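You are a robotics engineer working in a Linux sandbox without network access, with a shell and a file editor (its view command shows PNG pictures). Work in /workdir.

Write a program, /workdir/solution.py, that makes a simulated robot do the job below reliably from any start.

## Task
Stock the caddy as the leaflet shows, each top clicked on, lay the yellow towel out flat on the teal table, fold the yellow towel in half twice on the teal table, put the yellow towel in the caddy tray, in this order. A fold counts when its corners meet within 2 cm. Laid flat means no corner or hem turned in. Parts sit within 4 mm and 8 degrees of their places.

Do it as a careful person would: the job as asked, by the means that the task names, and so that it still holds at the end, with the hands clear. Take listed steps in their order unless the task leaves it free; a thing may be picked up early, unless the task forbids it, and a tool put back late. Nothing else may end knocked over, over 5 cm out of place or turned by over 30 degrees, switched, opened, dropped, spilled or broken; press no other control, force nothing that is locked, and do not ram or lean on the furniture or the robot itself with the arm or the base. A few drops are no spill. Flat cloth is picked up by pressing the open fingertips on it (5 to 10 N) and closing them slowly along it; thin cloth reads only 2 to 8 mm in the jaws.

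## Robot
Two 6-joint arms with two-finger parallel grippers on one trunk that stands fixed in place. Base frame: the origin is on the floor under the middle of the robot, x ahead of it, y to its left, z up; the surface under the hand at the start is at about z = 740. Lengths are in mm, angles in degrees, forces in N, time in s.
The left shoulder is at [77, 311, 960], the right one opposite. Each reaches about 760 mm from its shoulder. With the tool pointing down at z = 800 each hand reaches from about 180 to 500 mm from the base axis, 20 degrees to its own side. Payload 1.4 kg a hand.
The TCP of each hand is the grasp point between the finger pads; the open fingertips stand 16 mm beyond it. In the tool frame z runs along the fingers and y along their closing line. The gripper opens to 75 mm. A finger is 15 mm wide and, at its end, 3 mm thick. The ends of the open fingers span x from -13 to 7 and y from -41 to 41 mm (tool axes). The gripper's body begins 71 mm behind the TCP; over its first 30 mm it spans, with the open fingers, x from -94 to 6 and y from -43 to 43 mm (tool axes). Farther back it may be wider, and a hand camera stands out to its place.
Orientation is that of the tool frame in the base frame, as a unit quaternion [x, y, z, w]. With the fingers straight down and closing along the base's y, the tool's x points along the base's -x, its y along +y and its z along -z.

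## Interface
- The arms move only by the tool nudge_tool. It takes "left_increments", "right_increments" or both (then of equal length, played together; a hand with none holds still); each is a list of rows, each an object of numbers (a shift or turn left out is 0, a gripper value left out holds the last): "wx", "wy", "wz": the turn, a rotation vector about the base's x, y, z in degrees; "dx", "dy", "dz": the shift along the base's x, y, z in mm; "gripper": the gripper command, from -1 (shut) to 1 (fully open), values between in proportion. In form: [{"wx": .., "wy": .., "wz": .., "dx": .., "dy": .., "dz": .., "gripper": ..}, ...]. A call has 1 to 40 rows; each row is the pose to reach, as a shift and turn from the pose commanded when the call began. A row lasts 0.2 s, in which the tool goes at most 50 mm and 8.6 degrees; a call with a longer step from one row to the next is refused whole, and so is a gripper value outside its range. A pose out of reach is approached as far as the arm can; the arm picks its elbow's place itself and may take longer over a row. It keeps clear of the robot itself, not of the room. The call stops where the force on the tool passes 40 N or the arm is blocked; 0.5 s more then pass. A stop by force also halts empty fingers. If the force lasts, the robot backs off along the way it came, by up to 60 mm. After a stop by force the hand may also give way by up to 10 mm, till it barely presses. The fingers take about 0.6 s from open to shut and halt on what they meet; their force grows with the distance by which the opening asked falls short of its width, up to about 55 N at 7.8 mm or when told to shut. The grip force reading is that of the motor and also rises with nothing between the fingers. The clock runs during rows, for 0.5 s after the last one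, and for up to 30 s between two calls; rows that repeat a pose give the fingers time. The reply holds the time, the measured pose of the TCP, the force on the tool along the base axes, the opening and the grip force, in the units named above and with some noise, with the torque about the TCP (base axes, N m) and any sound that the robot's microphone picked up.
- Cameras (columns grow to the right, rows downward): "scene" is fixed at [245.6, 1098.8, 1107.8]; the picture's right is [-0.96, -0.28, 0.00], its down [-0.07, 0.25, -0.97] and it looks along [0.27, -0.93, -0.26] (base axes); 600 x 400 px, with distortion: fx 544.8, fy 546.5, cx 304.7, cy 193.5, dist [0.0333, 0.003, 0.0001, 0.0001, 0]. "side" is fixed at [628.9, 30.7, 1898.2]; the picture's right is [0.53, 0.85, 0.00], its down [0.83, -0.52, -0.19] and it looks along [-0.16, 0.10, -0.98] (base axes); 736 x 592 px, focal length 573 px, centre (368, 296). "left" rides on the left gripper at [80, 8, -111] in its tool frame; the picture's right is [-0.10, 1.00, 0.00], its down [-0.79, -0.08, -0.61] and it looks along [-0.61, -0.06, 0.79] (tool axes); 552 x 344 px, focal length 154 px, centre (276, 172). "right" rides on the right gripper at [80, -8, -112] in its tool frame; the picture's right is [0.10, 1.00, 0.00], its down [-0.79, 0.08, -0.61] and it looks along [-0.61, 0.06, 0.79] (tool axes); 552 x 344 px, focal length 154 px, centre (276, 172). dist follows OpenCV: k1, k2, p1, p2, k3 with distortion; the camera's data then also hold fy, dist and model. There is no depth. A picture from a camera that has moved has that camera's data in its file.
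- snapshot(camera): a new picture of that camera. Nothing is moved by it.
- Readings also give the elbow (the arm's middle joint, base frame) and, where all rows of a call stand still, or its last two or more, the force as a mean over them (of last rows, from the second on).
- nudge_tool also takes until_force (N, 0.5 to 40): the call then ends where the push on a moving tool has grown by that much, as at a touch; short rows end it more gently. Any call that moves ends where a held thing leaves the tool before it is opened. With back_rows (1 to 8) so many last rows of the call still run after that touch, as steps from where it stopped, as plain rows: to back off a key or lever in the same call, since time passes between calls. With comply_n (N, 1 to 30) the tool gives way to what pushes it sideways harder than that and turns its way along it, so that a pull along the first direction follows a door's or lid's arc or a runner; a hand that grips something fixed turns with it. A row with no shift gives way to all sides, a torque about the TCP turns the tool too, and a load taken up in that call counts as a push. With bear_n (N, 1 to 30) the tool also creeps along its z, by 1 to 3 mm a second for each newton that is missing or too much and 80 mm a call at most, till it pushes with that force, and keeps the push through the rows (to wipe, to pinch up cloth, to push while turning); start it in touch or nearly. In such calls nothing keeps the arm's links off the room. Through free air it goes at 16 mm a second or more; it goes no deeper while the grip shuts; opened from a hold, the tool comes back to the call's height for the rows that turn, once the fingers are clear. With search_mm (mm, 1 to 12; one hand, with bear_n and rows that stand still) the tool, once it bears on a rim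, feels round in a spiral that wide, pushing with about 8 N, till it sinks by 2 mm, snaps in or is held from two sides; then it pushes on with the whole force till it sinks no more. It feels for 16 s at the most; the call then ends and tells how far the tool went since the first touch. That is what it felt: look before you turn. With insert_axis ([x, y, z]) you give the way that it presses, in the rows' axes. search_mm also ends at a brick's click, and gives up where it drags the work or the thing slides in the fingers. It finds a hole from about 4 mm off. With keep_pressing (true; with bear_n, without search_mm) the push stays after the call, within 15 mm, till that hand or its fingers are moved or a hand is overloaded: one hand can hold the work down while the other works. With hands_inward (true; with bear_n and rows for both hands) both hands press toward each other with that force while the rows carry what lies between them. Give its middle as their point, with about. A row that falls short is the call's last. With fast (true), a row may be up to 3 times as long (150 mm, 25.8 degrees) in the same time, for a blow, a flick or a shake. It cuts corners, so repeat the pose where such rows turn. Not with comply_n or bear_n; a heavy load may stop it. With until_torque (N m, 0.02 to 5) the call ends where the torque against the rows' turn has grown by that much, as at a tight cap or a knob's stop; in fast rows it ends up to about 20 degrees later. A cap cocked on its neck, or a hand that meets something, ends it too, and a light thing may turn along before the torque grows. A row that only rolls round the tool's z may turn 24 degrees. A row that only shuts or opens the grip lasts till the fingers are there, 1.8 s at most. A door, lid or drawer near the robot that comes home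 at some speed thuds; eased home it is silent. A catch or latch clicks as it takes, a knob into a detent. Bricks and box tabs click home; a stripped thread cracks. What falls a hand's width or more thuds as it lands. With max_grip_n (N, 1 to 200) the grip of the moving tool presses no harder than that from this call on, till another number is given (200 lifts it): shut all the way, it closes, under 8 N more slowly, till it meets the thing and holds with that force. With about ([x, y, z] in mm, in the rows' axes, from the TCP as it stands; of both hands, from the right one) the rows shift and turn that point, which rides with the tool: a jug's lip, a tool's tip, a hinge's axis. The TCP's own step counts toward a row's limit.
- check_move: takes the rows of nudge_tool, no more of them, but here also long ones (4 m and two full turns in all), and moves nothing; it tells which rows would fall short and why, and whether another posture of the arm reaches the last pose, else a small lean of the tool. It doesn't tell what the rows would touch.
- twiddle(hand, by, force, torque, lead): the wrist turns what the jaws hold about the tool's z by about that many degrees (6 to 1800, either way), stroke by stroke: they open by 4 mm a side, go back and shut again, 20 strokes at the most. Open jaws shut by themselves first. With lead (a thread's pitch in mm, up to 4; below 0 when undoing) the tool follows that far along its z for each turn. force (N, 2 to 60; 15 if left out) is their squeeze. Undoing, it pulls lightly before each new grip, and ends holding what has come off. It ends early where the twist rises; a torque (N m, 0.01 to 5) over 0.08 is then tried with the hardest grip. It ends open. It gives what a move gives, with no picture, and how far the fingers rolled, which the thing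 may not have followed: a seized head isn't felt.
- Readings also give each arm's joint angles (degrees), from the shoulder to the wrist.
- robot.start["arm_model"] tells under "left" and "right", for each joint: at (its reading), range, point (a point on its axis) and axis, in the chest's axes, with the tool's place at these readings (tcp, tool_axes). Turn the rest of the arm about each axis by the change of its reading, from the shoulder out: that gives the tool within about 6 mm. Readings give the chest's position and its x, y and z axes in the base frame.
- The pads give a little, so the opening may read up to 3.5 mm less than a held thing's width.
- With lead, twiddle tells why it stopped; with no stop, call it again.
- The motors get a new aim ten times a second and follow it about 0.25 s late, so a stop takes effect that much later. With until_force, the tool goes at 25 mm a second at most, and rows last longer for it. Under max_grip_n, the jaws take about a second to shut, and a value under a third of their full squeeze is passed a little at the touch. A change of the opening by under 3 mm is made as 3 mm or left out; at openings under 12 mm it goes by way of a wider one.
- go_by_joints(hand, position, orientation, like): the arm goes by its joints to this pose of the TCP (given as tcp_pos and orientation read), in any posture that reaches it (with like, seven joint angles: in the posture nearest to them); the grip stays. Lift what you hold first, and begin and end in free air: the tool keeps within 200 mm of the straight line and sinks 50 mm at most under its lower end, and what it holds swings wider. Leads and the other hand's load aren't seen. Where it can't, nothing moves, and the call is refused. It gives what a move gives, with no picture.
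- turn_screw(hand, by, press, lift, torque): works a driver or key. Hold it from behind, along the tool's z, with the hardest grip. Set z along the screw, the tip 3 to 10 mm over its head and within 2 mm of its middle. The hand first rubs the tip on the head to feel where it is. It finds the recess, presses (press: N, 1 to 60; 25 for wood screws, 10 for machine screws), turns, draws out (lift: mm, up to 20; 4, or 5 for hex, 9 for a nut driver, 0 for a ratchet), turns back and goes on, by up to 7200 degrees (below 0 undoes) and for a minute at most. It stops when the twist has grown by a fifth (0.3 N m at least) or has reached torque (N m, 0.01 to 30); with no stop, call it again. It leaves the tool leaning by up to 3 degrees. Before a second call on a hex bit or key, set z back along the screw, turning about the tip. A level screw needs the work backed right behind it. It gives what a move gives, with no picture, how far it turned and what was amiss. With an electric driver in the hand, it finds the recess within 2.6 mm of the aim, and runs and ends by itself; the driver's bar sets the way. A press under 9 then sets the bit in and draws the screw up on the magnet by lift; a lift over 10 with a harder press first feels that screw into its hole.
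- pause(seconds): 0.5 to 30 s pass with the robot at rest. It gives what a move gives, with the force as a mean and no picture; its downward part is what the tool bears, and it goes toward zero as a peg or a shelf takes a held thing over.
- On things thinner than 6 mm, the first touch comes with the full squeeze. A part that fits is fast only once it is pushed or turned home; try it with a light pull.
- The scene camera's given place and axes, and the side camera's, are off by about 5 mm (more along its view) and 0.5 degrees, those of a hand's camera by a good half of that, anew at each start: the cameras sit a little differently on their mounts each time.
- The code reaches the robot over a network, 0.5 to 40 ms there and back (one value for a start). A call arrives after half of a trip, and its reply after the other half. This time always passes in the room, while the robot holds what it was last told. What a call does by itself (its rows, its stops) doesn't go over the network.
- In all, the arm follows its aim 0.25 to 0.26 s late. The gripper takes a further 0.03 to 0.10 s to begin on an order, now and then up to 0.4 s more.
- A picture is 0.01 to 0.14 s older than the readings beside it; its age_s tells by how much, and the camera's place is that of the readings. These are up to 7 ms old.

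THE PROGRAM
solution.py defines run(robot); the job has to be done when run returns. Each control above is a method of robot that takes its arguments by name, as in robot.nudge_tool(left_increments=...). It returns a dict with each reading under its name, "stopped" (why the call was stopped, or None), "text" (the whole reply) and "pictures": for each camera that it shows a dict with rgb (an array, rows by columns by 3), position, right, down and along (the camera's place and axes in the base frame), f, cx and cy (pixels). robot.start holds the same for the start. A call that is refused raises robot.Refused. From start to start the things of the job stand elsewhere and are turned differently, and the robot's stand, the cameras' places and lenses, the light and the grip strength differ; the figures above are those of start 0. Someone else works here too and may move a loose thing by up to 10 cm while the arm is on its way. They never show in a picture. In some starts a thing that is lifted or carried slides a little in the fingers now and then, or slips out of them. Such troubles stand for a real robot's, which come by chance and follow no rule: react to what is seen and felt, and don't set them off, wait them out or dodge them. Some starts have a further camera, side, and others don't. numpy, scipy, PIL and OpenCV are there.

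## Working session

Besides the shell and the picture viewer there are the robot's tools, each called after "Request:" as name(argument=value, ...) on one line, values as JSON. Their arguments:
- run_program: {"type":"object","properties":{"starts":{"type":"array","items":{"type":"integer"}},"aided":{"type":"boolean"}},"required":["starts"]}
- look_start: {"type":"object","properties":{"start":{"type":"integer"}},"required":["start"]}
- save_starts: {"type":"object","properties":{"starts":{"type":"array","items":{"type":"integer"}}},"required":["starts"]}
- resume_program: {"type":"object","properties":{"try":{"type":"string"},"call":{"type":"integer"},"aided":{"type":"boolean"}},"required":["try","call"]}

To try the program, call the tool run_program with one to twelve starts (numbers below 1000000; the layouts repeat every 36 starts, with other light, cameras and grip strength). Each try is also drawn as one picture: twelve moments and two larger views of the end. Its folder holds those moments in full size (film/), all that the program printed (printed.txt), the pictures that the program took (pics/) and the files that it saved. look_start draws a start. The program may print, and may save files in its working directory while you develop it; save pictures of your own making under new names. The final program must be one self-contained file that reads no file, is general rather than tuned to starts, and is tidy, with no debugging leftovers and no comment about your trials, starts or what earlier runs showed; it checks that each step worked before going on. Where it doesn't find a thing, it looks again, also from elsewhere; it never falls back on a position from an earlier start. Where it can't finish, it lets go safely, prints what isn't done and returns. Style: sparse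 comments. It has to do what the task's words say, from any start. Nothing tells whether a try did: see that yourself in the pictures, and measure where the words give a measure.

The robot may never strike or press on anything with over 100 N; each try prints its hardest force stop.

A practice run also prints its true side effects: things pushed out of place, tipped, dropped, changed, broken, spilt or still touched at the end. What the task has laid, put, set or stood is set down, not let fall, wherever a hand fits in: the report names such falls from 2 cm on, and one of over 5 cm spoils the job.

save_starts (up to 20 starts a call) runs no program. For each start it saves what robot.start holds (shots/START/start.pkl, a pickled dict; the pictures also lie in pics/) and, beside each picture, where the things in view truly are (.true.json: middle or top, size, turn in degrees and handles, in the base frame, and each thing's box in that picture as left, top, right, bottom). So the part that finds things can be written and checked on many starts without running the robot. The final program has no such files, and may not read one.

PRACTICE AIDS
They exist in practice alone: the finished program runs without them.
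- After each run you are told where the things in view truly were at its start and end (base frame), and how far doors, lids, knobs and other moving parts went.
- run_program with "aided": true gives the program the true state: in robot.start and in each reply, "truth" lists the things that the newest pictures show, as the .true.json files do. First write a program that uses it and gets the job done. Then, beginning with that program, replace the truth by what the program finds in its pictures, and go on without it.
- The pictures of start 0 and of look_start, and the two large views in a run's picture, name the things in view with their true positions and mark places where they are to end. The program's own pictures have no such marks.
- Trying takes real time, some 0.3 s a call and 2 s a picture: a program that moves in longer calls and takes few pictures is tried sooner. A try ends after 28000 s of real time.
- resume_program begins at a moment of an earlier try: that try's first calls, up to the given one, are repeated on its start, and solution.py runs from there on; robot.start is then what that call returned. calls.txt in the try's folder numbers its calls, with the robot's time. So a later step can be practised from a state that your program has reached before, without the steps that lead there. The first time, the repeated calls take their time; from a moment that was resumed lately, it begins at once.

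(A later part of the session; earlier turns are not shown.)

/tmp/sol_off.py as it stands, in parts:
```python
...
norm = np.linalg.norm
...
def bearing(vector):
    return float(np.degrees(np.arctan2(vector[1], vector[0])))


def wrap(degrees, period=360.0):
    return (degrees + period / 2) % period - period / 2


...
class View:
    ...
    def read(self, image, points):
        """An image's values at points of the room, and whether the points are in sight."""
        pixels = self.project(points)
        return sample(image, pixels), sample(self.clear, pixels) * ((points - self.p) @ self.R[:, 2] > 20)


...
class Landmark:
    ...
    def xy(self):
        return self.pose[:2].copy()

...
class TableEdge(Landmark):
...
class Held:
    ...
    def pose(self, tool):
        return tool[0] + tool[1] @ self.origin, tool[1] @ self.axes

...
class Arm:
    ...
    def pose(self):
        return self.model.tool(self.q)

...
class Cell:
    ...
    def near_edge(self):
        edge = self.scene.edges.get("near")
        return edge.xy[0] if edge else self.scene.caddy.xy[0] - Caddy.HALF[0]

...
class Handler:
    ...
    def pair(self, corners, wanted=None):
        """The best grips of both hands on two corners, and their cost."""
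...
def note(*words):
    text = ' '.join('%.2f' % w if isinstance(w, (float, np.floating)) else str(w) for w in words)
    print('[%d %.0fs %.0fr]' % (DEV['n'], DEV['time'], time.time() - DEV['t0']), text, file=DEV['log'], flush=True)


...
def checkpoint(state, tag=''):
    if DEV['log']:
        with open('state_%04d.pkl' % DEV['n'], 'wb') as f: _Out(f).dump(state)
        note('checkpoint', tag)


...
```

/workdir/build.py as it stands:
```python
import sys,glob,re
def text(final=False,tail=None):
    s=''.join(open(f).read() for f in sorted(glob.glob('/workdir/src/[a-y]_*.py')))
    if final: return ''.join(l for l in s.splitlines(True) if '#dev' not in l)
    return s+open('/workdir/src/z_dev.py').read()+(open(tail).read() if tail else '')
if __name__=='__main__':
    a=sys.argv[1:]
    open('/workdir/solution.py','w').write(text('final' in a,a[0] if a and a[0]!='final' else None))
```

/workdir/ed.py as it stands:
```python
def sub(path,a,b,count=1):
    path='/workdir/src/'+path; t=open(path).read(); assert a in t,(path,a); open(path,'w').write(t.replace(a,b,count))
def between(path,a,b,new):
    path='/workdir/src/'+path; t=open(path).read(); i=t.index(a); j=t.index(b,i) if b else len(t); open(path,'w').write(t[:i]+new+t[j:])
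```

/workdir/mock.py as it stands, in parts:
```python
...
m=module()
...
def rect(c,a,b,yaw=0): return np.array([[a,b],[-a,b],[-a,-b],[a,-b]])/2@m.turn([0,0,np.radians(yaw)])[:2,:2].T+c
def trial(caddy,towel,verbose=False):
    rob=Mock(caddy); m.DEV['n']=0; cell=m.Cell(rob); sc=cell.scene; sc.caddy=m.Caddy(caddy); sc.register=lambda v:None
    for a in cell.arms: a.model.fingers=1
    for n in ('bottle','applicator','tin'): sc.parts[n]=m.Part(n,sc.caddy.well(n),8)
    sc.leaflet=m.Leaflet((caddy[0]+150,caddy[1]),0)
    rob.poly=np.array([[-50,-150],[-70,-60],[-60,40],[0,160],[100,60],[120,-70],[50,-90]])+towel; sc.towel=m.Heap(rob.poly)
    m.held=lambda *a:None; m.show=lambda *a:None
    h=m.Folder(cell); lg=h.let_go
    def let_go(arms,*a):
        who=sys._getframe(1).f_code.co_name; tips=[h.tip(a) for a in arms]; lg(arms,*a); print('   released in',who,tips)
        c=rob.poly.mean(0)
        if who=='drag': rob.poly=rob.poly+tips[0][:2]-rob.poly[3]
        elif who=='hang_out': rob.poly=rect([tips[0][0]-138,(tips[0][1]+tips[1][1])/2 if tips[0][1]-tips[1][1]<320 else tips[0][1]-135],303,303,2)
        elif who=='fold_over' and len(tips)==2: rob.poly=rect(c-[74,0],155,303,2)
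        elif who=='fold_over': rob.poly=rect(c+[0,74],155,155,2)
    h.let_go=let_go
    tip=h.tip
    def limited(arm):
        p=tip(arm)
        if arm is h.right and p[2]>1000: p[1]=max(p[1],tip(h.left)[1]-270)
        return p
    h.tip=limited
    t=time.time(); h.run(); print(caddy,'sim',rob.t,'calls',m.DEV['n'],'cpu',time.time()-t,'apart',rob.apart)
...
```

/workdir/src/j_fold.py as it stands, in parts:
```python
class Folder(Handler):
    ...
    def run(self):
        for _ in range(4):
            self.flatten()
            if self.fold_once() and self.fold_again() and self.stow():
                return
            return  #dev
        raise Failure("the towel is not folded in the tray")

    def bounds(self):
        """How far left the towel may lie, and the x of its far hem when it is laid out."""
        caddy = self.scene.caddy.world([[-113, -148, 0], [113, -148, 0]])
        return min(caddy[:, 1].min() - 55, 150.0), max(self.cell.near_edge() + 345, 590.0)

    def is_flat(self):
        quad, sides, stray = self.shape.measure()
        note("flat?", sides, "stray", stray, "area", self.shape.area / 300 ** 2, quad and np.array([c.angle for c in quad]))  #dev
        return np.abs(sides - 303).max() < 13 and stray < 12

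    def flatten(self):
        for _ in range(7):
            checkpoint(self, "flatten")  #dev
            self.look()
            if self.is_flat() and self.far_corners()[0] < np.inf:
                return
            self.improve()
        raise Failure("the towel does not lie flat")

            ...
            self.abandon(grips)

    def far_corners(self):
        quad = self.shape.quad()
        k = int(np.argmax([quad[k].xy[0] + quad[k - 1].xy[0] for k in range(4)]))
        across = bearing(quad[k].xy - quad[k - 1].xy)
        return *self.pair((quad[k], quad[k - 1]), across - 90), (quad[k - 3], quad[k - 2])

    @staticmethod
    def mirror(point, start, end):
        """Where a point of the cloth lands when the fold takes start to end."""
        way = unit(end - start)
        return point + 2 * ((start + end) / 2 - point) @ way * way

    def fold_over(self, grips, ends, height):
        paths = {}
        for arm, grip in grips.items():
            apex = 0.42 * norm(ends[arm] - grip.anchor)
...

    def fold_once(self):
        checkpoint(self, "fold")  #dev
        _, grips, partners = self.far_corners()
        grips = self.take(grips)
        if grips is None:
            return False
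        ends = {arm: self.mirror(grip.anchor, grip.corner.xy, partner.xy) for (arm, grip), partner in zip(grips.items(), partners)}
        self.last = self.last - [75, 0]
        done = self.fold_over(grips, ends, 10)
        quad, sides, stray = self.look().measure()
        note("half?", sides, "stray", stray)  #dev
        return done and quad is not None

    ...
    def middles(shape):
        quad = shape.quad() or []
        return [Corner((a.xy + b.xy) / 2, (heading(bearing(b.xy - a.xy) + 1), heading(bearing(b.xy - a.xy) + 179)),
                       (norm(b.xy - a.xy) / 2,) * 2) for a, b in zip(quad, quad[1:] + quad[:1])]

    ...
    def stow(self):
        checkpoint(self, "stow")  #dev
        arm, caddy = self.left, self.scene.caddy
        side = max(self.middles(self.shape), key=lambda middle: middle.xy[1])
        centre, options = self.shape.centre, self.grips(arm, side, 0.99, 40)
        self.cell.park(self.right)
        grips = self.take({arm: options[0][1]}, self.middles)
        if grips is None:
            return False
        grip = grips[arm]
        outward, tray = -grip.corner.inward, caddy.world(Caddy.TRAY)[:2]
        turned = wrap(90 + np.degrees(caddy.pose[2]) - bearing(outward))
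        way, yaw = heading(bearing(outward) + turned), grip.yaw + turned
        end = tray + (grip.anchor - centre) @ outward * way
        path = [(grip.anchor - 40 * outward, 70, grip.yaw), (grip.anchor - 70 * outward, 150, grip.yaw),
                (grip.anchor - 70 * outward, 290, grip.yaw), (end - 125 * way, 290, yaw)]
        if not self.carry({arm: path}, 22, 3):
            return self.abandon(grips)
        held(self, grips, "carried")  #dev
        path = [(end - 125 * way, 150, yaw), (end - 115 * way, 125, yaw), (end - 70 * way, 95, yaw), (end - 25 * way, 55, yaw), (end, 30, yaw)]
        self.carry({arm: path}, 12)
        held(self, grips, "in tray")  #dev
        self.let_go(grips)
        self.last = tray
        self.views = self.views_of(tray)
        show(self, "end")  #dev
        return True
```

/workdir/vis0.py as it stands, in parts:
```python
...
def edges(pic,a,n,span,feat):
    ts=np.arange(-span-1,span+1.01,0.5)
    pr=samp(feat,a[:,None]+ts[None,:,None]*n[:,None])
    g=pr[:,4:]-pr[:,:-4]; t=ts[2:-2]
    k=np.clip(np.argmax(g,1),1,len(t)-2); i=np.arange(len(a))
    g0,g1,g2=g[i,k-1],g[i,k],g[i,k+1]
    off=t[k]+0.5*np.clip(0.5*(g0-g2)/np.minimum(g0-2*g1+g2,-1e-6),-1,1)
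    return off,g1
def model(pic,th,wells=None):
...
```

```bash
cd /workdir && python3 - <<'E'
from ed import *
between('j_fold.py','    def far_corners(self):','    @staticmethod\n    def mirror','''    def plan_fold(self):
        """The grips on the far or on the near hem, and the corners that they are to meet."""
        quad, plans = self.shape.quad(), []
        k = int(np.argmax([quad[k].xy[0] + quad[k - 1].xy[0] for k in range(4)]))
        far, near = (quad[k], quad[k - 1]), (quad[k - 3], quad[k - 2])
        for corners, partners, extra in ((far, near, 0), (near, far, 18)):
            if all(norm(corner.xy - arm.model.base[:2]) < 680 for arm, corner in zip(self.cell.arms, partners)):
                cost, grips = self.pair(corners, bearing(far[0].xy - far[1].xy) - 90)
                plans += [(cost + extra, grips, partners)] if grips else []
        note("fold plans", [plan[0] for plan in plans])  #dev
        return min(plans, key=lambda plan: plan[0])[1:] if plans else None

''')
sub('j_fold.py','''            if self.is_flat() and self.far_corners()[0] < np.inf:
                return
''','''            plan = self.is_flat() and self.plan_fold()
            if plan:
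                return plan
''')
sub('j_fold.py','''            self.flatten()
            if self.fold_once() and''','''            if self.fold_once(*self.flatten()) and''')
sub('j_fold.py','''    def fold_once(self):
        checkpoint(self, "fold")  #dev
        _, grips, partners = self.far_corners()
''','''    def fold_once(self, grips, partners):
''')
sub('j_fold.py','''        self.last = self.last - [75, 0]
''','''        self.last = (self.last + (partners[0].xy + partners[1].xy) / 2) / 2
''')
sub('j_fold.py','max(self.cell.near_edge() + 345, 590.0)','max(self.cell.near_edge() + 340, 570.0)')
t=open('mock.py').read()
t=t.replace("sc.register=lambda v:None","sc.register=lambda v:None; sc.edges['near']=m.TableEdge((rob.near,0),(-1,0),1300)")
t=t.replace("rob.poly=rect(c-[74,0],155,303,2)","rob.poly=rect(c+[74*np.sign(tips[0][0]-c[0]),0],155,303,2)")
open('mock.py','w').write(t)
E
python3 mock.py 2>&1 | grep -v "agrees\|stretch\|shut" | cut -c1-200 | head -120
```

```text
[1 6s 0r] flat? [0. 0. 0. 0.] stray inf area 0.42 None
[1 6s 1r] pair 2.26 [ 379.8 -236.3] [ 329.5 -552.2] 24.23
[1 6s 1r] pair 2.19 [ 379.8 -236.3] [ 503.2 -470.4] 28.41
[2 11s 2r] take left yaw -35.82 tilt 43 aligned 0.71 [ 379.8 -236.3] moved [-0.  -0.8] angle 70.45 
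[2 11s 2r] take right yaw -7.67 tilt 0 aligned 0.97 [ 329.5 -552.2] moved [0.4 0.7] angle 72.22 
   released in hang_out [array([576., -80., 747.]), array([ 576., -350.,  747.])]
[12 41s 3r] flat? [306.6 306.7 307.7 306.7] stray 2.09 area 1.05 [89.4 92.  88.8 88.5]
[12 41s 4r] fold plans [np.float64(21.680539706815075)]
[13 47s 4r] take left yaw 3.84 tilt 0 aligned 0.71 [279.  -67.2] moved [0.3 0.7] angle 87.00 
[13 47s 4r] take right yaw 3.23 tilt 0 aligned 0.71 [ 290.4 -373.7] moved [0.4 0.5] angle 90.31 
   released in fold_over [array([575.4, -89.6, 750. ]), array([ 584.7, -329.6,  750. ])]
[20 69s 5r] half? [158.8 307.5 159.2 307.2] stray 2.34
[22 80s 5r] take right yaw 2.06 tilt 0 aligned 1.00 [ 517.3 -368.4] moved [0.3 0.6] angle 178.00 
   released in fold_over [array([508. , -93.2, 758. ])]
[28 101s 5r] quarter? [158.1 159.4 158.9 157.9] stray 2.16
[30 110s 5r] take left yaw 2.55 tilt 31 aligned 1.00 [508.9 -61.8] moved [ 0.7 -0.3] angle 178.00 
   released in stow [array([420. , 228.9, 770. ])]
(420, 155) sim 139.3 calls 37 cpu 5.796674728393555 apart 140.31154590380493
[1 6s 6r] flat? [0. 0. 0. 0.] stray inf area 0.42 None
[1 6s 7r] pair 2.26 [506.1 -96.3] [ 455.4 -412.2] 15.76
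[1 6s 7r] pair 2.20 [506.1 -96.3] [ 628.6 -331.1] 30.28
[2 11s 8r] take left yaw -36.51 tilt 31 aligned 0.71 [506.1 -96.3] moved [ 0.1 -1.4] angle 73.12 
[2 11s 8r] take right yaw -8.05 tilt 0 aligned 0.97 [ 455.4 -412.2] moved [0.5 0.7] angle 72.48 
   released in hang_out [array([626. ,  70.2, 747. ]), array([ 626. , -199.8,  747. ])]
[11 42s 9r] flat? [305.4 307.1 307.5 308.1] stray 2.72 area 1.05 [90.8 87.3 89.4 89.1]
[11 42s 9r] fold plans [np.float64(20.525049697840558)]
[12 47s 10r] take left yaw 2.88 tilt 0 aligned 0.71 [329.1  83. ] moved [-0.1 -0.4] angle 86.64 
[12 47s 10r] take right yaw 5.79 tilt 0 aligned 0.71 [ 341.3 -224.8] moved [-0.7  1.9] angle 90.54 
   released in fold_over [array([625.3,  60.4, 750. ]), array([ 635.4, -180.4,  750. ])]
[18 68s 10r] half? [158.2 305.6 160.  305.8] stray 2.19
[20 77s 10r] take right yaw 2.64 tilt 10 aligned 1.00 [ 567.1 -217.9] moved [0.6 0.9] angle 178.00 
   released in fold_over [array([557.3,  55.6, 758. ])]
[26 98s 11r] quarter? [157.8 159.2 158.6 157.4] stray 1.41
[28 108s 11r] take left yaw 2.51 tilt 18 aligned 1.00 [558.6  88.4] moved [ 1.  -0.4] angle 178.00 
   released in stow [array([470. , 378.6, 770. ])]
(470, 305) sim 136.90000000000003 calls 35 cpu 5.775264024734497 apart 130.73233204796867
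[1 6s 12r] flat? [0. 0. 0. 0.] stray inf area 0.42 None
[1 6s 12r] pair 2.29 [370.7  -6.6] [ 320.4 -322.6] 2.15
[2 10s 12r] take left yaw -5.77 tilt 0 aligned 0.97 [370.7  -6.6] moved [ 0.5 -1. ] angle 73.50 
[2 10s 12r] take right yaw -7.19 tilt 0 aligned 0.97 [ 320.4 -322.6] moved [0.3 1.2] angle 72.18 
   released in hang_out [array([554.9, 119.4, 747. ]), array([ 555. , -150.6,  747. ])]
[11 38s 13r] flat? [306.5 306.1 307.  307.1] stray 1.28 area 1.05 [90.2 90.7 91.1 89.3]
[11 38s 13r] fold plans [np.float64(19.28987850811299), np.float64(28.057526770521903)]
[11 38s 14r] route room 10.53 9
[12 43s 14r] take left yaw 2.84 tilt 18 aligned 0.71 [565.1 143.4] moved [-1.2 -0. ] angle 91.37 
[12 43s 14r] take right yaw 3.09 tilt 18 aligned 0.71 [ 575.5 -162.6] moved [-0.3  0.2] angle 89.72 
   released in fold_over [array([270.5,  98.9, 750. ]), array([ 280. , -141.3,  750. ])]
[18 63s 15r] half? [158.8 307.4 159.5 306.8] stray 2.02
[20 70s 15r] take left yaw 2.00 tilt 18 aligned 1.00 [ 348.9 -169. ] moved [-0.2  0.6] angle 178.00 
   released in fold_over [array([338.8, 105.9, 758. ])]
[26 90s 15r] quarter? [158.3 158.4 159.1 158.8] stray 2.18
[28 98s 15r] take left yaw 2.13 tilt 0 aligned 1.00 [339.7 137.9] moved [ 0.4 -0.2] angle 178.00 
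   released in stow [array([320. , 479.1, 770. ])]
(320, 405) sim 127.30000000000001 calls 35 cpu 3.8232531547546387 apart 139.11903725124347
[1 7s 16r] flat? [0. 0. 0. 0.] stray inf area 0.42 None
[1 7s 16r] pair 2.32 [ 349.6 -264. ] [ 299.5 -580.2] 29.54
[1 7s 17r] pair 2.24 [ 349.6 -264. ] [ 472.6 -498.2] 33.57
[2 12s 17r] take left yaw -49.98 tilt 43 aligned 0.50 [ 349.6 -264. ] moved [ 0.8 -0.9] angle 73.79 
[2 12s 17r] take right yaw -7.23 tilt 0 aligned 0.97 [ 299.5 -580.2] moved [0.4 1.9] angle 72.69 
   released in hang_out [array([555., -80., 747.]), array([ 555., -350.,  747.])]
[12 43s 18r] flat? [306.6 307.1 307.3 306.2] stray 2.20 area 1.05 [90.7 92.6 88.8 89.4]
[12 43s 19r] fold plans [np.float64(28.288739414503276)]
[13 48s 19r] take left yaw 33.29 tilt 0 aligned 0.97 [258.5 -67.4] moved [0.2 0.1] angle 88.78 
[13 48s 19r] take right yaw 2.42 tilt 0 aligned 0.71 [ 269.3 -373.4] moved [0.2 0.4] angle 90.38 
   released in fold_over [array([543.8, -86.7, 750. ]), array([ 563.2, -330. ,  750. ])]
[20 70s 20r] half? [159.4 306.9 158.2 307.1] stray 1.68
[22 81s 20r] take right yaw 2.45 tilt 0 aligned 1.00 [ 496.5 -368.4] moved [0.4 0.4] angle 178.00 
   released in fold_over [array([486.8, -93.5, 758. ])]
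[28 102s 21r] quarter? [158.9 159.3 158.5 158.4] stray 1.55
Traceback (most recent call last):
  File "/workdir/mock.py", line 65, in <module>
    for c,t in (((420,155),(380,-400)),((470,305),(506,-260)),((320,405),(371,-170)),((320,155),(350,-427))): trial(c,np.array(t))
                                                                                                              ~~~~~^^^^^^^^^^^^^^^
  File "/workdir/mock.py", line 63, in trial
    t=time.time(); h.run(); print(caddy,'sim',rob.t,'calls',m.DEV['n'],'cpu',time.time()-t,'apart',rob.apart)
                   ~~~~~^^
  File "/tmp/sol_off.py", line 1891, in run
    if self.fold_once(*self.flatten()) and self.fold_again() and self.stow():
                                                                 ~~~~~~~~~^^
  File "/tmp/sol_off.py", line 2073, in stow
    grips = self.take({arm: options[0][1]}, self.middles)
                            ~~~~~~~^^^
IndexError: list index out of range
```

```bash
cd /workdir && python3 - <<'E'
from ed import *
sub('j_fold.py','''        side = max(self.middles(self.shape), key=lambda middle: middle.xy[1])
        centre, options = self.shape.centre, self.grips(arm, side, 0.99, 40)
''','''        centre = self.shape.centre
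        options = [(cost + 10 * side.inward[1], grip) for side in self.middles(self.shape)
                   for cost, grip in self.grips(arm, side, 0.85, 40)[:1]]
        options.sort(key=lambda option: option[0])
''')
sub('j_fold.py','''        turned = wrap(90 + np.degrees(caddy.pose[2]) - bearing(outward))
''','''        turned = wrap(np.degrees(caddy.pose[2]) - bearing(outward), 90)
''')
E
python3 mock.py 2>&1 | grep -v "agrees\|stretch\|shut" | cut -c1-200 | tail -4; python3 build.py
```

```text
[28 102s 21r] quarter? [158.9 159.3 158.5 158.4] stray 1.55
[30 112s 22r] take left yaw -57.75 tilt 25 aligned 0.87 [ 412.  -144.1] moved [ 0.6 -0.1] angle 178.00 
   released in stow [array([278.2, 190. , 770. ])]
(320, 155) sim 142.10000000000002 calls 37 cpu 5.979429006576538 apart 140.2894164110994
```

Request:
run_program(starts=[102,107,109,4,22,15,20,27,1,12], aided=true)

```text
start 102: the program ran to its end; ended at 206 s after 166 calls; force stops 0; side effects: none; picture: runs/011_start102/film.png
truly, at the start (base frame, mm): wax tin middle [238.0, 92.0, 760.0], turned 7.0 degrees; wax applicator middle [524.0, 107.0, 759.0], turned 37.0 degrees; polish bottle middle [372.0, 14.0, 789.0], turned -22.0 degrees; wax tin lid middle [495.0, -51.0, 746.0], turned 5.0 degrees; polish cap middle [441.0, 79.0, 750.0], turned 159.0 degrees; applicator grip middle [298.0, -86.0, 754.0], turned -91.0 degrees; yellow towel middle [356.0, -255.0, 761.0], its own corners [[359.0, -258.0, 743.0], [312.0, -403.0, 743.0], [435.0, -331.0, 743.0], [401.0, -117.0, 743.0]], 37% lying open; teal table top [491.0, 0.0, 740.0], turned -90.0 degrees; caddy tray top [320.0, 340.0, 748.0], turned -90.0 degrees; waxing caddy middle [320.0, 305.0, 755.0], turned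 -90.0 degrees
truly, at the end (base frame, mm): wax tin middle [248.0, 193.0, 768.0], turned -2.0 degrees; wax applicator middle [321.0, 192.0, 767.0], turned 6.0 degrees; polish bottle middle [391.0, 192.0, 797.0], turned 3.0 degrees; wax tin lid middle [495.0, -51.0, 746.0], turned 5.0 degrees; polish cap middle [391.0, 192.0, 842.0], turned 170.0 degrees; applicator grip middle [321.0, 192.0, 790.0], turned -145.0 degrees; yellow towel middle [356.0, -255.0, 761.0], its own corners [[359.0, -258.0, 743.0], [312.0, -403.0, 743.0], [435.0, -331.0, 743.0], [401.0, -117.0, 743.0]], 37% lying open; teal table top [491.0, 0.0, 740.0], turned -90.0 degrees; caddy tray top [320.0, 340.0, 748.0], turned -90.0 degrees; waxing caddy middle [320.0, 305.0, 755.0], turned -90.0 degrees; leaflet middle [681.0, 421.0, 873.0], turned -99.0 degrees; wheel cleaner bottle middle [750.0, -390.0, 846.0], turned -80.0 degrees
Not done: the lid is not in its place

start 107: the program ran to its end; ended at 483 s after 354 calls; force stops 0; side effects: none; picture: runs/011_start107/film.png
truly, at the start (base frame, mm): wax tin middle [368.0, 137.0, 760.0], turned -177.0 degrees; wax applicator middle [552.0, 6.0, 759.0], turned -91.0 degrees; polish bottle middle [617.0, 225.0, 789.0], turned -15.0 degrees; wax tin lid middle [404.0, -16.0, 746.0], turned -55.0 degrees; polish cap middle [544.0, 91.0, 750.0], turned 141.0 degrees; applicator grip middle [482.0, 52.0, 754.0], turned -117.0 degrees; yellow towel middle [523.0, -221.0, 762.0], its own corners [[528.0, -207.0, 743.0], [418.0, -327.0, 751.0], [547.0, -302.0, 760.0], [599.0, -101.0, 743.0]], 30% lying open; teal table top [591.0, 50.0, 740.0], turned -90.0 degrees; caddy tray top [420.0, 390.0, 748.0], turned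 -90.0 degrees; waxing caddy middle [420.0, 355.0, 755.0], turned -90.0 degrees
truly, at the end (base frame, mm): wax tin middle [347.0, 242.0, 768.0], turned 170.0 degrees; wax applicator middle [420.0, 243.0, 767.0], turned -67.0 degrees; polish bottle middle [492.0, 242.0, 797.0], turned -19.0 degrees; wax tin lid middle [347.0, 242.0, 784.0], turned 37.0 degrees; polish cap middle [492.0, 242.0, 842.0], turned 157.0 degrees; applicator grip middle [420.0, 243.0, 790.0], turned -96.0 degrees; yellow towel middle [421.0, -12.0, 743.0], its own corners [[582.0, -166.0, 744.0], [255.0, -175.0, 743.0], [267.0, 153.0, 743.0], [586.0, 146.0, 748.0]], 100% lying open; teal table top [591.0, 50.0, 740.0], turned -90.0 degrees; caddy tray top [420.0, 390.0, 748.0], turned -90.0 degrees; waxing caddy middle [420.0, 355.0, 755.0], turned -90.0 degrees; leaflet middle [781.0, 378.0, 873.0], turned -91.0 degrees; wheel cleaner bottle middle [850.0, -340.0, 846.0], turned -80.0 degrees; tire shine can middle [850.0, -450.0, 839.0], turned -89.0 degrees
Not done: the towel does not lie flat

start 109: the program ran to its end; ended at 485 s after 362 calls; force stops 0; side effects: none; picture: runs/011_start109/film.png
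truly, at the start (base frame, mm): wax tin middle [453.0, -47.0, 760.0], turned 180.0 degrees; wax applicator middle [251.0, 84.0, 759.0], turned 173.0 degrees; polish bottle middle [398.0, 85.0, 789.0], turned -176.0 degrees; wax tin lid middle [370.0, -4.0, 746.0], turned 10.0 degrees; polish cap middle [296.0, 28.0, 750.0], turned 14.0 degrees; applicator grip middle [491.0, 131.0, 754.0], turned -27.0 degrees; yellow towel middle [350.0, -308.0, 762.0], its own corners [[354.0, -295.0, 743.0], [233.0, -405.0, 755.0], [391.0, -390.0, 783.0], [445.0, -209.0, 744.0]], 29% lying open; teal table top [491.0, 0.0, 740.0], turned -90.0 degrees; caddy tray top [320.0, 340.0, 748.0], turned -90.0 degrees; waxing caddy middle [320.0, 305.0, 755.0], turned -90.0 degrees; leaflet middle [600.0, 447.0, 873.0], turned -93.0 degrees
truly, at the end (base frame, mm): wax tin middle [249.0, 193.0, 768.0], turned 146.0 degrees; wax applicator middle [319.0, 193.0, 767.0], turned -148.0 degrees; polish bottle middle [393.0, 192.0, 797.0], turned -162.0 degrees; wax tin lid middle [249.0, 193.0, 784.0], turned -36.0 degrees; polish cap middle [393.0, 192.0, 842.0], turned 46.0 degrees; applicator grip middle [319.0, 193.0, 790.0], turned -119.0 degrees; yellow towel middle [397.0, -68.0, 743.0], its own corners [[559.0, -226.0, 743.0], [233.0, -229.0, 743.0], [239.0, 99.0, 744.0], [557.0, 87.0, 751.0]], 100% lying open; teal table top [491.0, 0.0, 740.0], turned -90.0 degrees; caddy tray top [320.0, 340.0, 748.0], turned -90.0 degrees; wheel cleaner bottle middle [750.0, -390.0, 846.0], turned -80.0 degrees; waxing caddy middle [320.0, 305.0, 755.0], turned -90.0 degrees; tire shine can middle [750.0, -500.0, 839.0], turned -89.0 degrees; leaflet middle [600.0, 447.0, 873.0], turned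 -93.0 degrees; car wash bottle middle [750.0, -600.0, 846.0], turned -98.0 degrees
Not done: the towel does not lie flat

start 4: the program ran to its end; ended at 515 s after 381 calls; force stops 0; side effects: none; picture: runs/011_start4/film.png
truly, at the start (base frame, mm): wax tin middle [393.0, -69.0, 760.0], turned 145.0 degrees; wax applicator middle [433.0, 62.0, 759.0], turned 13.0 degrees; polish bottle middle [515.0, 84.0, 789.0], turned -35.0 degrees; wax tin lid middle [542.0, -6.0, 746.0], turned -95.0 degrees; polish cap middle [662.0, -65.0, 750.0], turned 154.0 degrees; applicator grip middle [641.0, 38.0, 754.0], turned -167.0 degrees; yellow towel middle [506.0, -260.0, 758.0], its own corners [[504.0, -254.0, 743.0], [470.0, -413.0, 743.0], [637.0, -328.0, 743.0], [534.0, -105.0, 743.0]], 39% lying open; teal table top [641.0, 0.0, 740.0], turned -90.0 degrees; caddy tray top [470.0, 340.0, 748.0], turned -90.0 degrees; waxing caddy middle [470.0, 305.0, 755.0], turned -90.0 degrees
truly, at the end (base frame, mm): wax tin middle [398.0, 193.0, 768.0], turned 144.0 degrees; wax applicator middle [470.0, 192.0, 767.0], turned 46.0 degrees; polish bottle middle [541.0, 192.0, 797.0], turned -22.0 degrees; wax tin lid middle [398.0, 193.0, 784.0], turned -125.0 degrees; polish cap middle [541.0, 192.0, 842.0], turned -139.0 degrees; applicator grip middle [470.0, 192.0, 790.0], turned -160.0 degrees; yellow towel middle [466.0, -58.0, 743.0], its own corners [[308.0, 109.0, 743.0], [304.0, -219.0, 743.0], [627.0, -214.0, 743.0], [631.0, 96.0, 743.0]], 100% lying open; teal table top [641.0, 0.0, 740.0], turned -90.0 degrees; caddy tray top [470.0, 340.0, 748.0], turned -90.0 degrees; waxing caddy middle [470.0, 305.0, 755.0], turned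 -90.0 degrees; wheel cleaner bottle middle [900.0, -390.0, 846.0], turned -80.0 degrees; leaflet middle [753.0, 405.0, 873.0], turned -84.0 degrees; tire shine can middle [900.0, -500.0, 839.0], turned -89.0 degrees
Not done: the towel does not lie flat

start 22: the program ran to its end; ended at 569 s after 380 calls; force stops 0; side effects: none; picture: runs/011_start22/film.png
truly, at the start (base frame, mm): wax tin middle [407.0, -58.0, 760.0], turned 60.0 degrees; wax applicator middle [583.0, -83.0, 759.0], turned -60.0 degrees; polish bottle middle [314.0, -51.0, 789.0], turned -20.0 degrees; wax tin lid middle [593.0, -193.0, 746.0], turned -128.0 degrees; polish cap middle [310.0, -177.0, 750.0], turned -24.0 degrees; applicator grip middle [337.0, -277.0, 754.0], turned -151.0 degrees; yellow towel middle [380.0, -392.0, 763.0], its own corners [[392.0, -392.0, 743.0], [316.0, -500.0, 750.0], [433.0, -476.0, 764.0], [470.0, -283.0, 743.0]], 28% lying open; teal table top [591.0, -150.0, 740.0], turned -90.0 degrees; caddy tray top [420.0, 190.0, 748.0], turned -90.0 degrees; waxing caddy middle [420.0, 155.0, 755.0], turned -90.0 degrees
truly, at the end (base frame, mm): wax tin middle [349.0, 42.0, 768.0], turned 62.0 degrees; wax applicator middle [420.0, 42.0, 767.0], turned -5.0 degrees; polish bottle middle [492.0, 43.0, 797.0], turned 3.0 degrees; wax tin lid middle [349.0, 42.0, 784.0], turned -97.0 degrees; polish cap middle [492.0, 43.0, 842.0], turned 7.0 degrees; applicator grip middle [420.0, 42.0, 790.0], turned -77.0 degrees; yellow towel middle [411.0, -216.0, 743.0], its own corners [[247.0, -54.0, 743.0], [254.0, -383.0, 743.0], [576.0, -367.0, 750.0], [574.0, -56.0, 744.0]], 99% lying open; teal table top [591.0, -150.0, 740.0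], turned -90.0 degrees; caddy tray top [420.0, 190.0, 748.0], turned -90.0 degrees; waxing caddy middle [420.0, 155.0, 755.0], turned -90.0 degrees; wheel cleaner bottle middle [850.0, -540.0, 846.0], turned -80.0 degrees; leaflet middle [785.0, 244.0, 873.0], turned -81.0 degrees; tire shine can middle [850.0, -650.0, 839.0], turned -89.0 degrees
Not done: the towel does not lie flat

start 15: the program ran to its end; ended at 536 s after 371 calls; force stops 0; side effects: none; picture: runs/011_start15/film.png
truly, at the start (base frame, mm): wax tin middle [472.0, -56.0, 760.0], turned 91.0 degrees; wax applicator middle [279.0, -165.0, 759.0], turned 37.0 degrees; polish bottle middle [356.0, -88.0, 789.0], turned 84.0 degrees; wax tin lid middle [443.0, -169.0, 746.0], turned 59.0 degrees; polish cap middle [534.0, -95.0, 750.0], turned 118.0 degrees; applicator grip middle [206.0, -72.0, 754.0], turned 10.0 degrees; yellow towel middle [350.0, -427.0, 763.0], its own corners [[351.0, -413.0, 743.0], [307.0, -553.0, 746.0], [431.0, -504.0, 765.0], [407.0, -286.0, 743.0]], 32% lying open; teal table top [491.0, -150.0, 740.0], turned -90.0 degrees; caddy tray top [320.0, 190.0, 748.0], turned -90.0 degrees; waxing caddy middle [320.0, 155.0, 755.0], turned -90.0 degrees
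truly, at the end (base frame, mm): wax tin middle [248.0, 43.0, 768.0], turned 33.0 degrees; wax applicator middle [320.0, 43.0, 767.0], turned 73.0 degrees; polish bottle middle [392.0, 42.0, 797.0], turned 99.0 degrees; wax tin lid middle [248.0, 43.0, 784.0], turned 64.0 degrees; polish cap middle [392.0, 42.0, 842.0], turned 169.0 degrees; applicator grip middle [320.0, 43.0, 790.0], turned -27.0 degrees; yellow towel middle [404.0, -220.0, 744.0], its own corners [[294.0, -56.0, 743.0], [294.0, -382.0, 743.0], [564.0, -379.0, 743.0], [564.0, -61.0, 749.0]], 93% lying open; teal table top [491.0, -150.0, 740.0], turned -90.0 degrees; caddy tray top [320.0, 190.0, 748.0], turned -90.0 degrees; waxing caddy middle [320.0, 155.0, 755.0], turned -90.0 degrees; leaflet middle [624.0, 262.0, 873.0], turned -92.0 degrees
              ~~~~~~~~~~~~~~~~~~~~~~~~~^^^^^^^^
           ~~~~~~~~~~~~^^
Refused: row 1 steps farther than a row can; nothing moved

start 20: the program ran to its end; ended at 540 s after 384 calls; force stops 0; side effects: none; picture: runs/011_start20/film.png
truly, at the start (base frame, mm): wax tin middle [328.0, 26.0, 760.0], turned 177.0 degrees; wax applicator middle [302.0, 205.0, 759.0], turned 66.0 degrees; polish bottle middle [553.0, 176.0, 789.0], turned 121.0 degrees; wax tin lid middle [537.0, 57.0, 746.0], turned 73.0 degrees; polish cap middle [436.0, 199.0, 750.0], turned -67.0 degrees; applicator grip middle [382.0, 94.0, 754.0], turned -108.0 degrees; yellow towel middle [371.0, -170.0, 762.0], its own corners [[376.0, -167.0, 743.0], [265.0, -285.0, 747.0], [395.0, -251.0, 784.0], [464.0, -53.0, 743.0]], 31% lying open; teal table top [491.0, 100.0, 740.0], turned -90.0 degrees; caddy tray top [320.0, 440.0, 748.0], turned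 -90.0 degrees; waxing caddy middle [320.0, 405.0, 755.0], turned -90.0 degrees; leaflet middle [610.0, 482.0, 873.0], turned -100.0 degrees
truly, at the end (base frame, mm): wax tin middle [249.0, 292.0, 768.0], turned 135.0 degrees; wax applicator middle [320.0, 292.0, 767.0], turned 76.0 degrees; polish bottle middle [392.0, 292.0, 797.0], turned 134.0 degrees; wax tin lid middle [249.0, 292.0, 784.0], turned 84.0 degrees; polish cap middle [392.0, 292.0, 842.0], turned -52.0 degrees; applicator grip middle [320.0, 292.0, 790.0], turned -137.0 degrees; yellow towel middle [430.0, -37.0, 744.0], its own corners [[598.0, -190.0, 743.0], [277.0, -203.0, 750.0], [270.0, 123.0, 743.0], [588.0, 125.0, 743.0]], 98% lying open; teal table top [491.0, 100.0, 740.0], turned -90.0 degrees; caddy tray top [320.0, 440.0, 748.0], turned -90.0 degrees; wheel cleaner bottle middle [750.0, -290.0, 846.0], turned -80.0 degrees; tire shine can middle [750.0, -400.0, 839.0], turned -89.0 degrees; waxing caddy middle [320.0, 405.0, 755.0], turned -90.0 degrees; leaflet middle [610.0, 482.0, 873.0], turned -100.0 degrees; car wash bottle middle [750.0, -500.0, 846.0], turned -98.0 degrees
Not done: the towel does not lie flat

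start 27: the program ran to its end; ended at 485 s after 344 calls; force stops 0; side effects: none; picture: runs/011_start27/film.png
truly, at the start (base frame, mm): wax tin middle [556.0, 148.0, 760.0], turned -15.0 degrees; wax applicator middle [419.0, -24.0, 759.0], turned -153.0 degrees; polish bottle middle [722.0, 80.0, 789.0], turned -124.0 degrees; wax tin lid middle [589.0, 34.0, 746.0], turned -99.0 degrees; polish cap middle [365.0, 111.0, 750.0], turned 121.0 degrees; applicator grip middle [450.0, 59.0, 754.0], turned -23.0 degrees; yellow towel middle [555.0, -204.0, 761.0], its own corners [[564.0, -210.0, 743.0], [430.0, -293.0, 753.0], [583.0, -288.0, 780.0], [653.0, -107.0, 743.0]], 31% lying open; teal table top [641.0, 50.0, 740.0], turned -90.0 degrees; caddy tray top [470.0, 390.0, 748.0], turned -90.0 degrees; waxing caddy middle [470.0, 355.0, 755.0], turned -90.0 degrees
truly, at the end (base frame, mm): wax tin middle [398.0, 243.0, 768.0], turned -23.0 degrees; wax applicator middle [470.0, 243.0, 767.0], turned -119.0 degrees; polish bottle middle [541.0, 242.0, 797.0], turned -127.0 degrees; wax tin lid middle [398.0, 243.0, 784.0], turned -22.0 degrees; polish cap middle [541.0, 242.0, 842.0], turned 146.0 degrees; applicator grip middle [470.0, 243.0, 790.0], turned 2.0 degrees; yellow towel middle [462.0, -20.0, 743.0], its own corners [[301.0, 145.0, 743.0], [302.0, -183.0, 743.0], [627.0, -178.0, 747.0], [626.0, 135.0, 743.0]], 100% lying open; teal table top [641.0, 50.0, 740.0], turned -90.0 degrees; caddy tray top [470.0, 390.0, 748.0], turned -90.0 degrees; waxing caddy middle [470.0, 355.0, 755.0], turned -90.0 degrees; leaflet middle [752.0, 381.0, 873.0], turned -82.0 degrees; wheel cleaner bottle middle [900.0, -340.0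, 846.0], turned -80.0 degrees; tire shine can middle [900.0, -450.0, 839.0], turned -89.0 degrees
Not done: the towel does not lie flat

start 1: the program ran to its end; ended at 203 s after 153 calls; force stops 0; side effects: none; picture: runs/011_start1/film.png
truly, at the start (base frame, mm): wax tin middle [453.0, -47.0, 760.0], turned 180.0 degrees; wax applicator middle [251.0, 84.0, 759.0], turned 173.0 degrees; polish bottle middle [398.0, 85.0, 789.0], turned -176.0 degrees; wax tin lid middle [370.0, -4.0, 746.0], turned 10.0 degrees; polish cap middle [296.0, 28.0, 750.0], turned 14.0 degrees; applicator grip middle [491.0, 131.0, 754.0], turned -27.0 degrees; yellow towel middle [350.0, -308.0, 762.0], its own corners [[354.0, -295.0, 743.0], [233.0, -405.0, 755.0], [391.0, -390.0, 783.0], [445.0, -209.0, 744.0]], 29% lying open; teal table top [491.0, 0.0, 740.0], turned -90.0 degrees; caddy tray top [320.0, 340.0, 748.0], turned -90.0 degrees; waxing caddy middle [320.0, 305.0, 755.0], turned -90.0 degrees
truly, at the end (base frame, mm): wax tin middle [248.0, 193.0, 768.0], turned 146.0 degrees; wax applicator middle [320.0, 193.0, 767.0], turned -146.0 degrees; polish bottle middle [393.0, 192.0, 797.0], turned -162.0 degrees; wax tin lid middle [248.0, 193.0, 784.0], turned -35.0 degrees; polish cap middle [393.0, 192.0, 842.0], turned 45.0 degrees; applicator grip middle [320.0, 193.0, 790.0], turned -119.0 degrees; yellow towel middle [350.0, -308.0, 762.0], its own corners [[354.0, -295.0, 743.0], [233.0, -405.0, 755.0], [391.0, -390.0, 783.0], [445.0, -209.0, 744.0]], 29% lying open; teal table top [491.0, 0.0, 740.0], turned -90.0 degrees; caddy tray top [320.0, 340.0, 748.0], turned -90.0 degrees; waxing caddy middle [320.0, 305.0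, 755.0], turned -90.0 degrees
Not done: no free way for the right hand

start 12: the program ran to its end; ended at 339 s after 243 calls; force stops 0; side effects: none; picture: runs/011_start12/film.png
truly, at the start (base frame, mm): wax tin middle [594.0, 9.0, 760.0], turned -84.0 degrees; wax applicator middle [352.0, -172.0, 759.0], turned -154.0 degrees; polish bottle middle [493.0, -17.0, 789.0], turned 85.0 degrees; wax tin lid middle [580.0, -131.0, 746.0], turned 56.0 degrees; polish cap middle [282.0, -22.0, 750.0], turned -131.0 degrees; applicator grip middle [260.0, -243.0, 754.0], turned -145.0 degrees; yellow towel middle [386.0, -383.0, 762.0], its own corners [[391.0, -398.0, 743.0], [283.0, -458.0, 751.0], [387.0, -489.0, 755.0], [499.0, -285.0, 743.0]], 31% lying open; teal table top [541.0, -100.0, 740.0], turned -90.0 degrees; caddy tray top [370.0, 240.0, 748.0], turned -90.0 degrees; waxing caddy middle [370.0, 205.0, 755.0], turned -90.0 degrees; leaflet middle [674.0, 308.0, 873.0], turned -82.0 degrees
truly, at the end (base frame, mm): wax tin middle [298.0, 93.0, 768.0], turned -60.0 degrees; wax applicator middle [370.0, 92.0, 767.0], turned -129.0 degrees; polish bottle middle [442.0, 93.0, 797.0], turned 93.0 degrees; wax tin lid middle [298.0, 93.0, 784.0], turned 17.0 degrees; polish cap middle [442.0, 93.0, 842.0], turned -104.0 degrees; applicator grip middle [370.0, 92.0, 790.0], turned -109.0 degrees; yellow towel middle [399.0, -134.0, 744.0], its own corners [[238.0, 26.0, 747.0], [241.0, -301.0, 743.0], [565.0, -283.0, 743.0], [533.0, -28.0, 743.0]], 98% lying open; teal table top [541.0, -100.0, 740.0], turned -90.0 degrees; caddy tray top [370.0, 240.0, 748.0], turned -90.0 degrees; wheel cleaner bottle middle [800.0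, -490.0, 846.0], turned -80.0 degrees; waxing caddy middle [370.0, 205.0, 755.0], turned -90.0 degrees; tire shine can middle [800.0, -600.0, 839.0], turned -89.0 degrees
              ~~~~~~~~~~~~~~~~~~~~~~~~~^^^^^^^^
           ~~~~~~~~~~~~^^
Refused: row 1 steps farther than a row can; nothing moved
```

```bash
cd /workdir; ls; wc -l src/*.py; ls runs | tail -15
```

```text
__pycache__
build.py
cache
calib.pkl
common.py
dev.py
ed.py
kin.py
layout.txt
mock.py
off.py
pics
plot.py
runs
samples.py
sheet.py
shots
solution.py
src
src_v008
start0
surveys.py
t1.py
t10.py
t11.py
t12.py
t13.py
t14.py
t15.py
t16.py
t17.py
t18.py
t19.py
t2.py
t20.py
t21.py
t22.py
t23.py
t24.py
t25.py
t26.py
t27.py
t28.py
t29.py
t3.py
t30.py
t31.py
t32.py
t33.py
t34.py
t4.py
t5.py
t6.py
t7.py
t8.py
t9.py
tail_pinch.py
tail_survey.py
v
vis0.py
   168 src/a_base.py
   238 src/b_view.py
   278 src/c_scene.py
   224 src/d_parts.py
   195 src/e_motion.py
   176 src/f_look.py
   281 src/g_stock.py
   121 src/h_shape.py
   202 src/i_towel.py
   212 src/j_fold.py
    10 src/y_main.py
   129 src/z_dev.py
  2234 total
010_start4
010_start5
010_start7
010_start8
010_start9
011_start1
011_start102
011_start107
011_start109
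011_start12
011_start15
011_start20
011_start22
011_start27
011_start4
```

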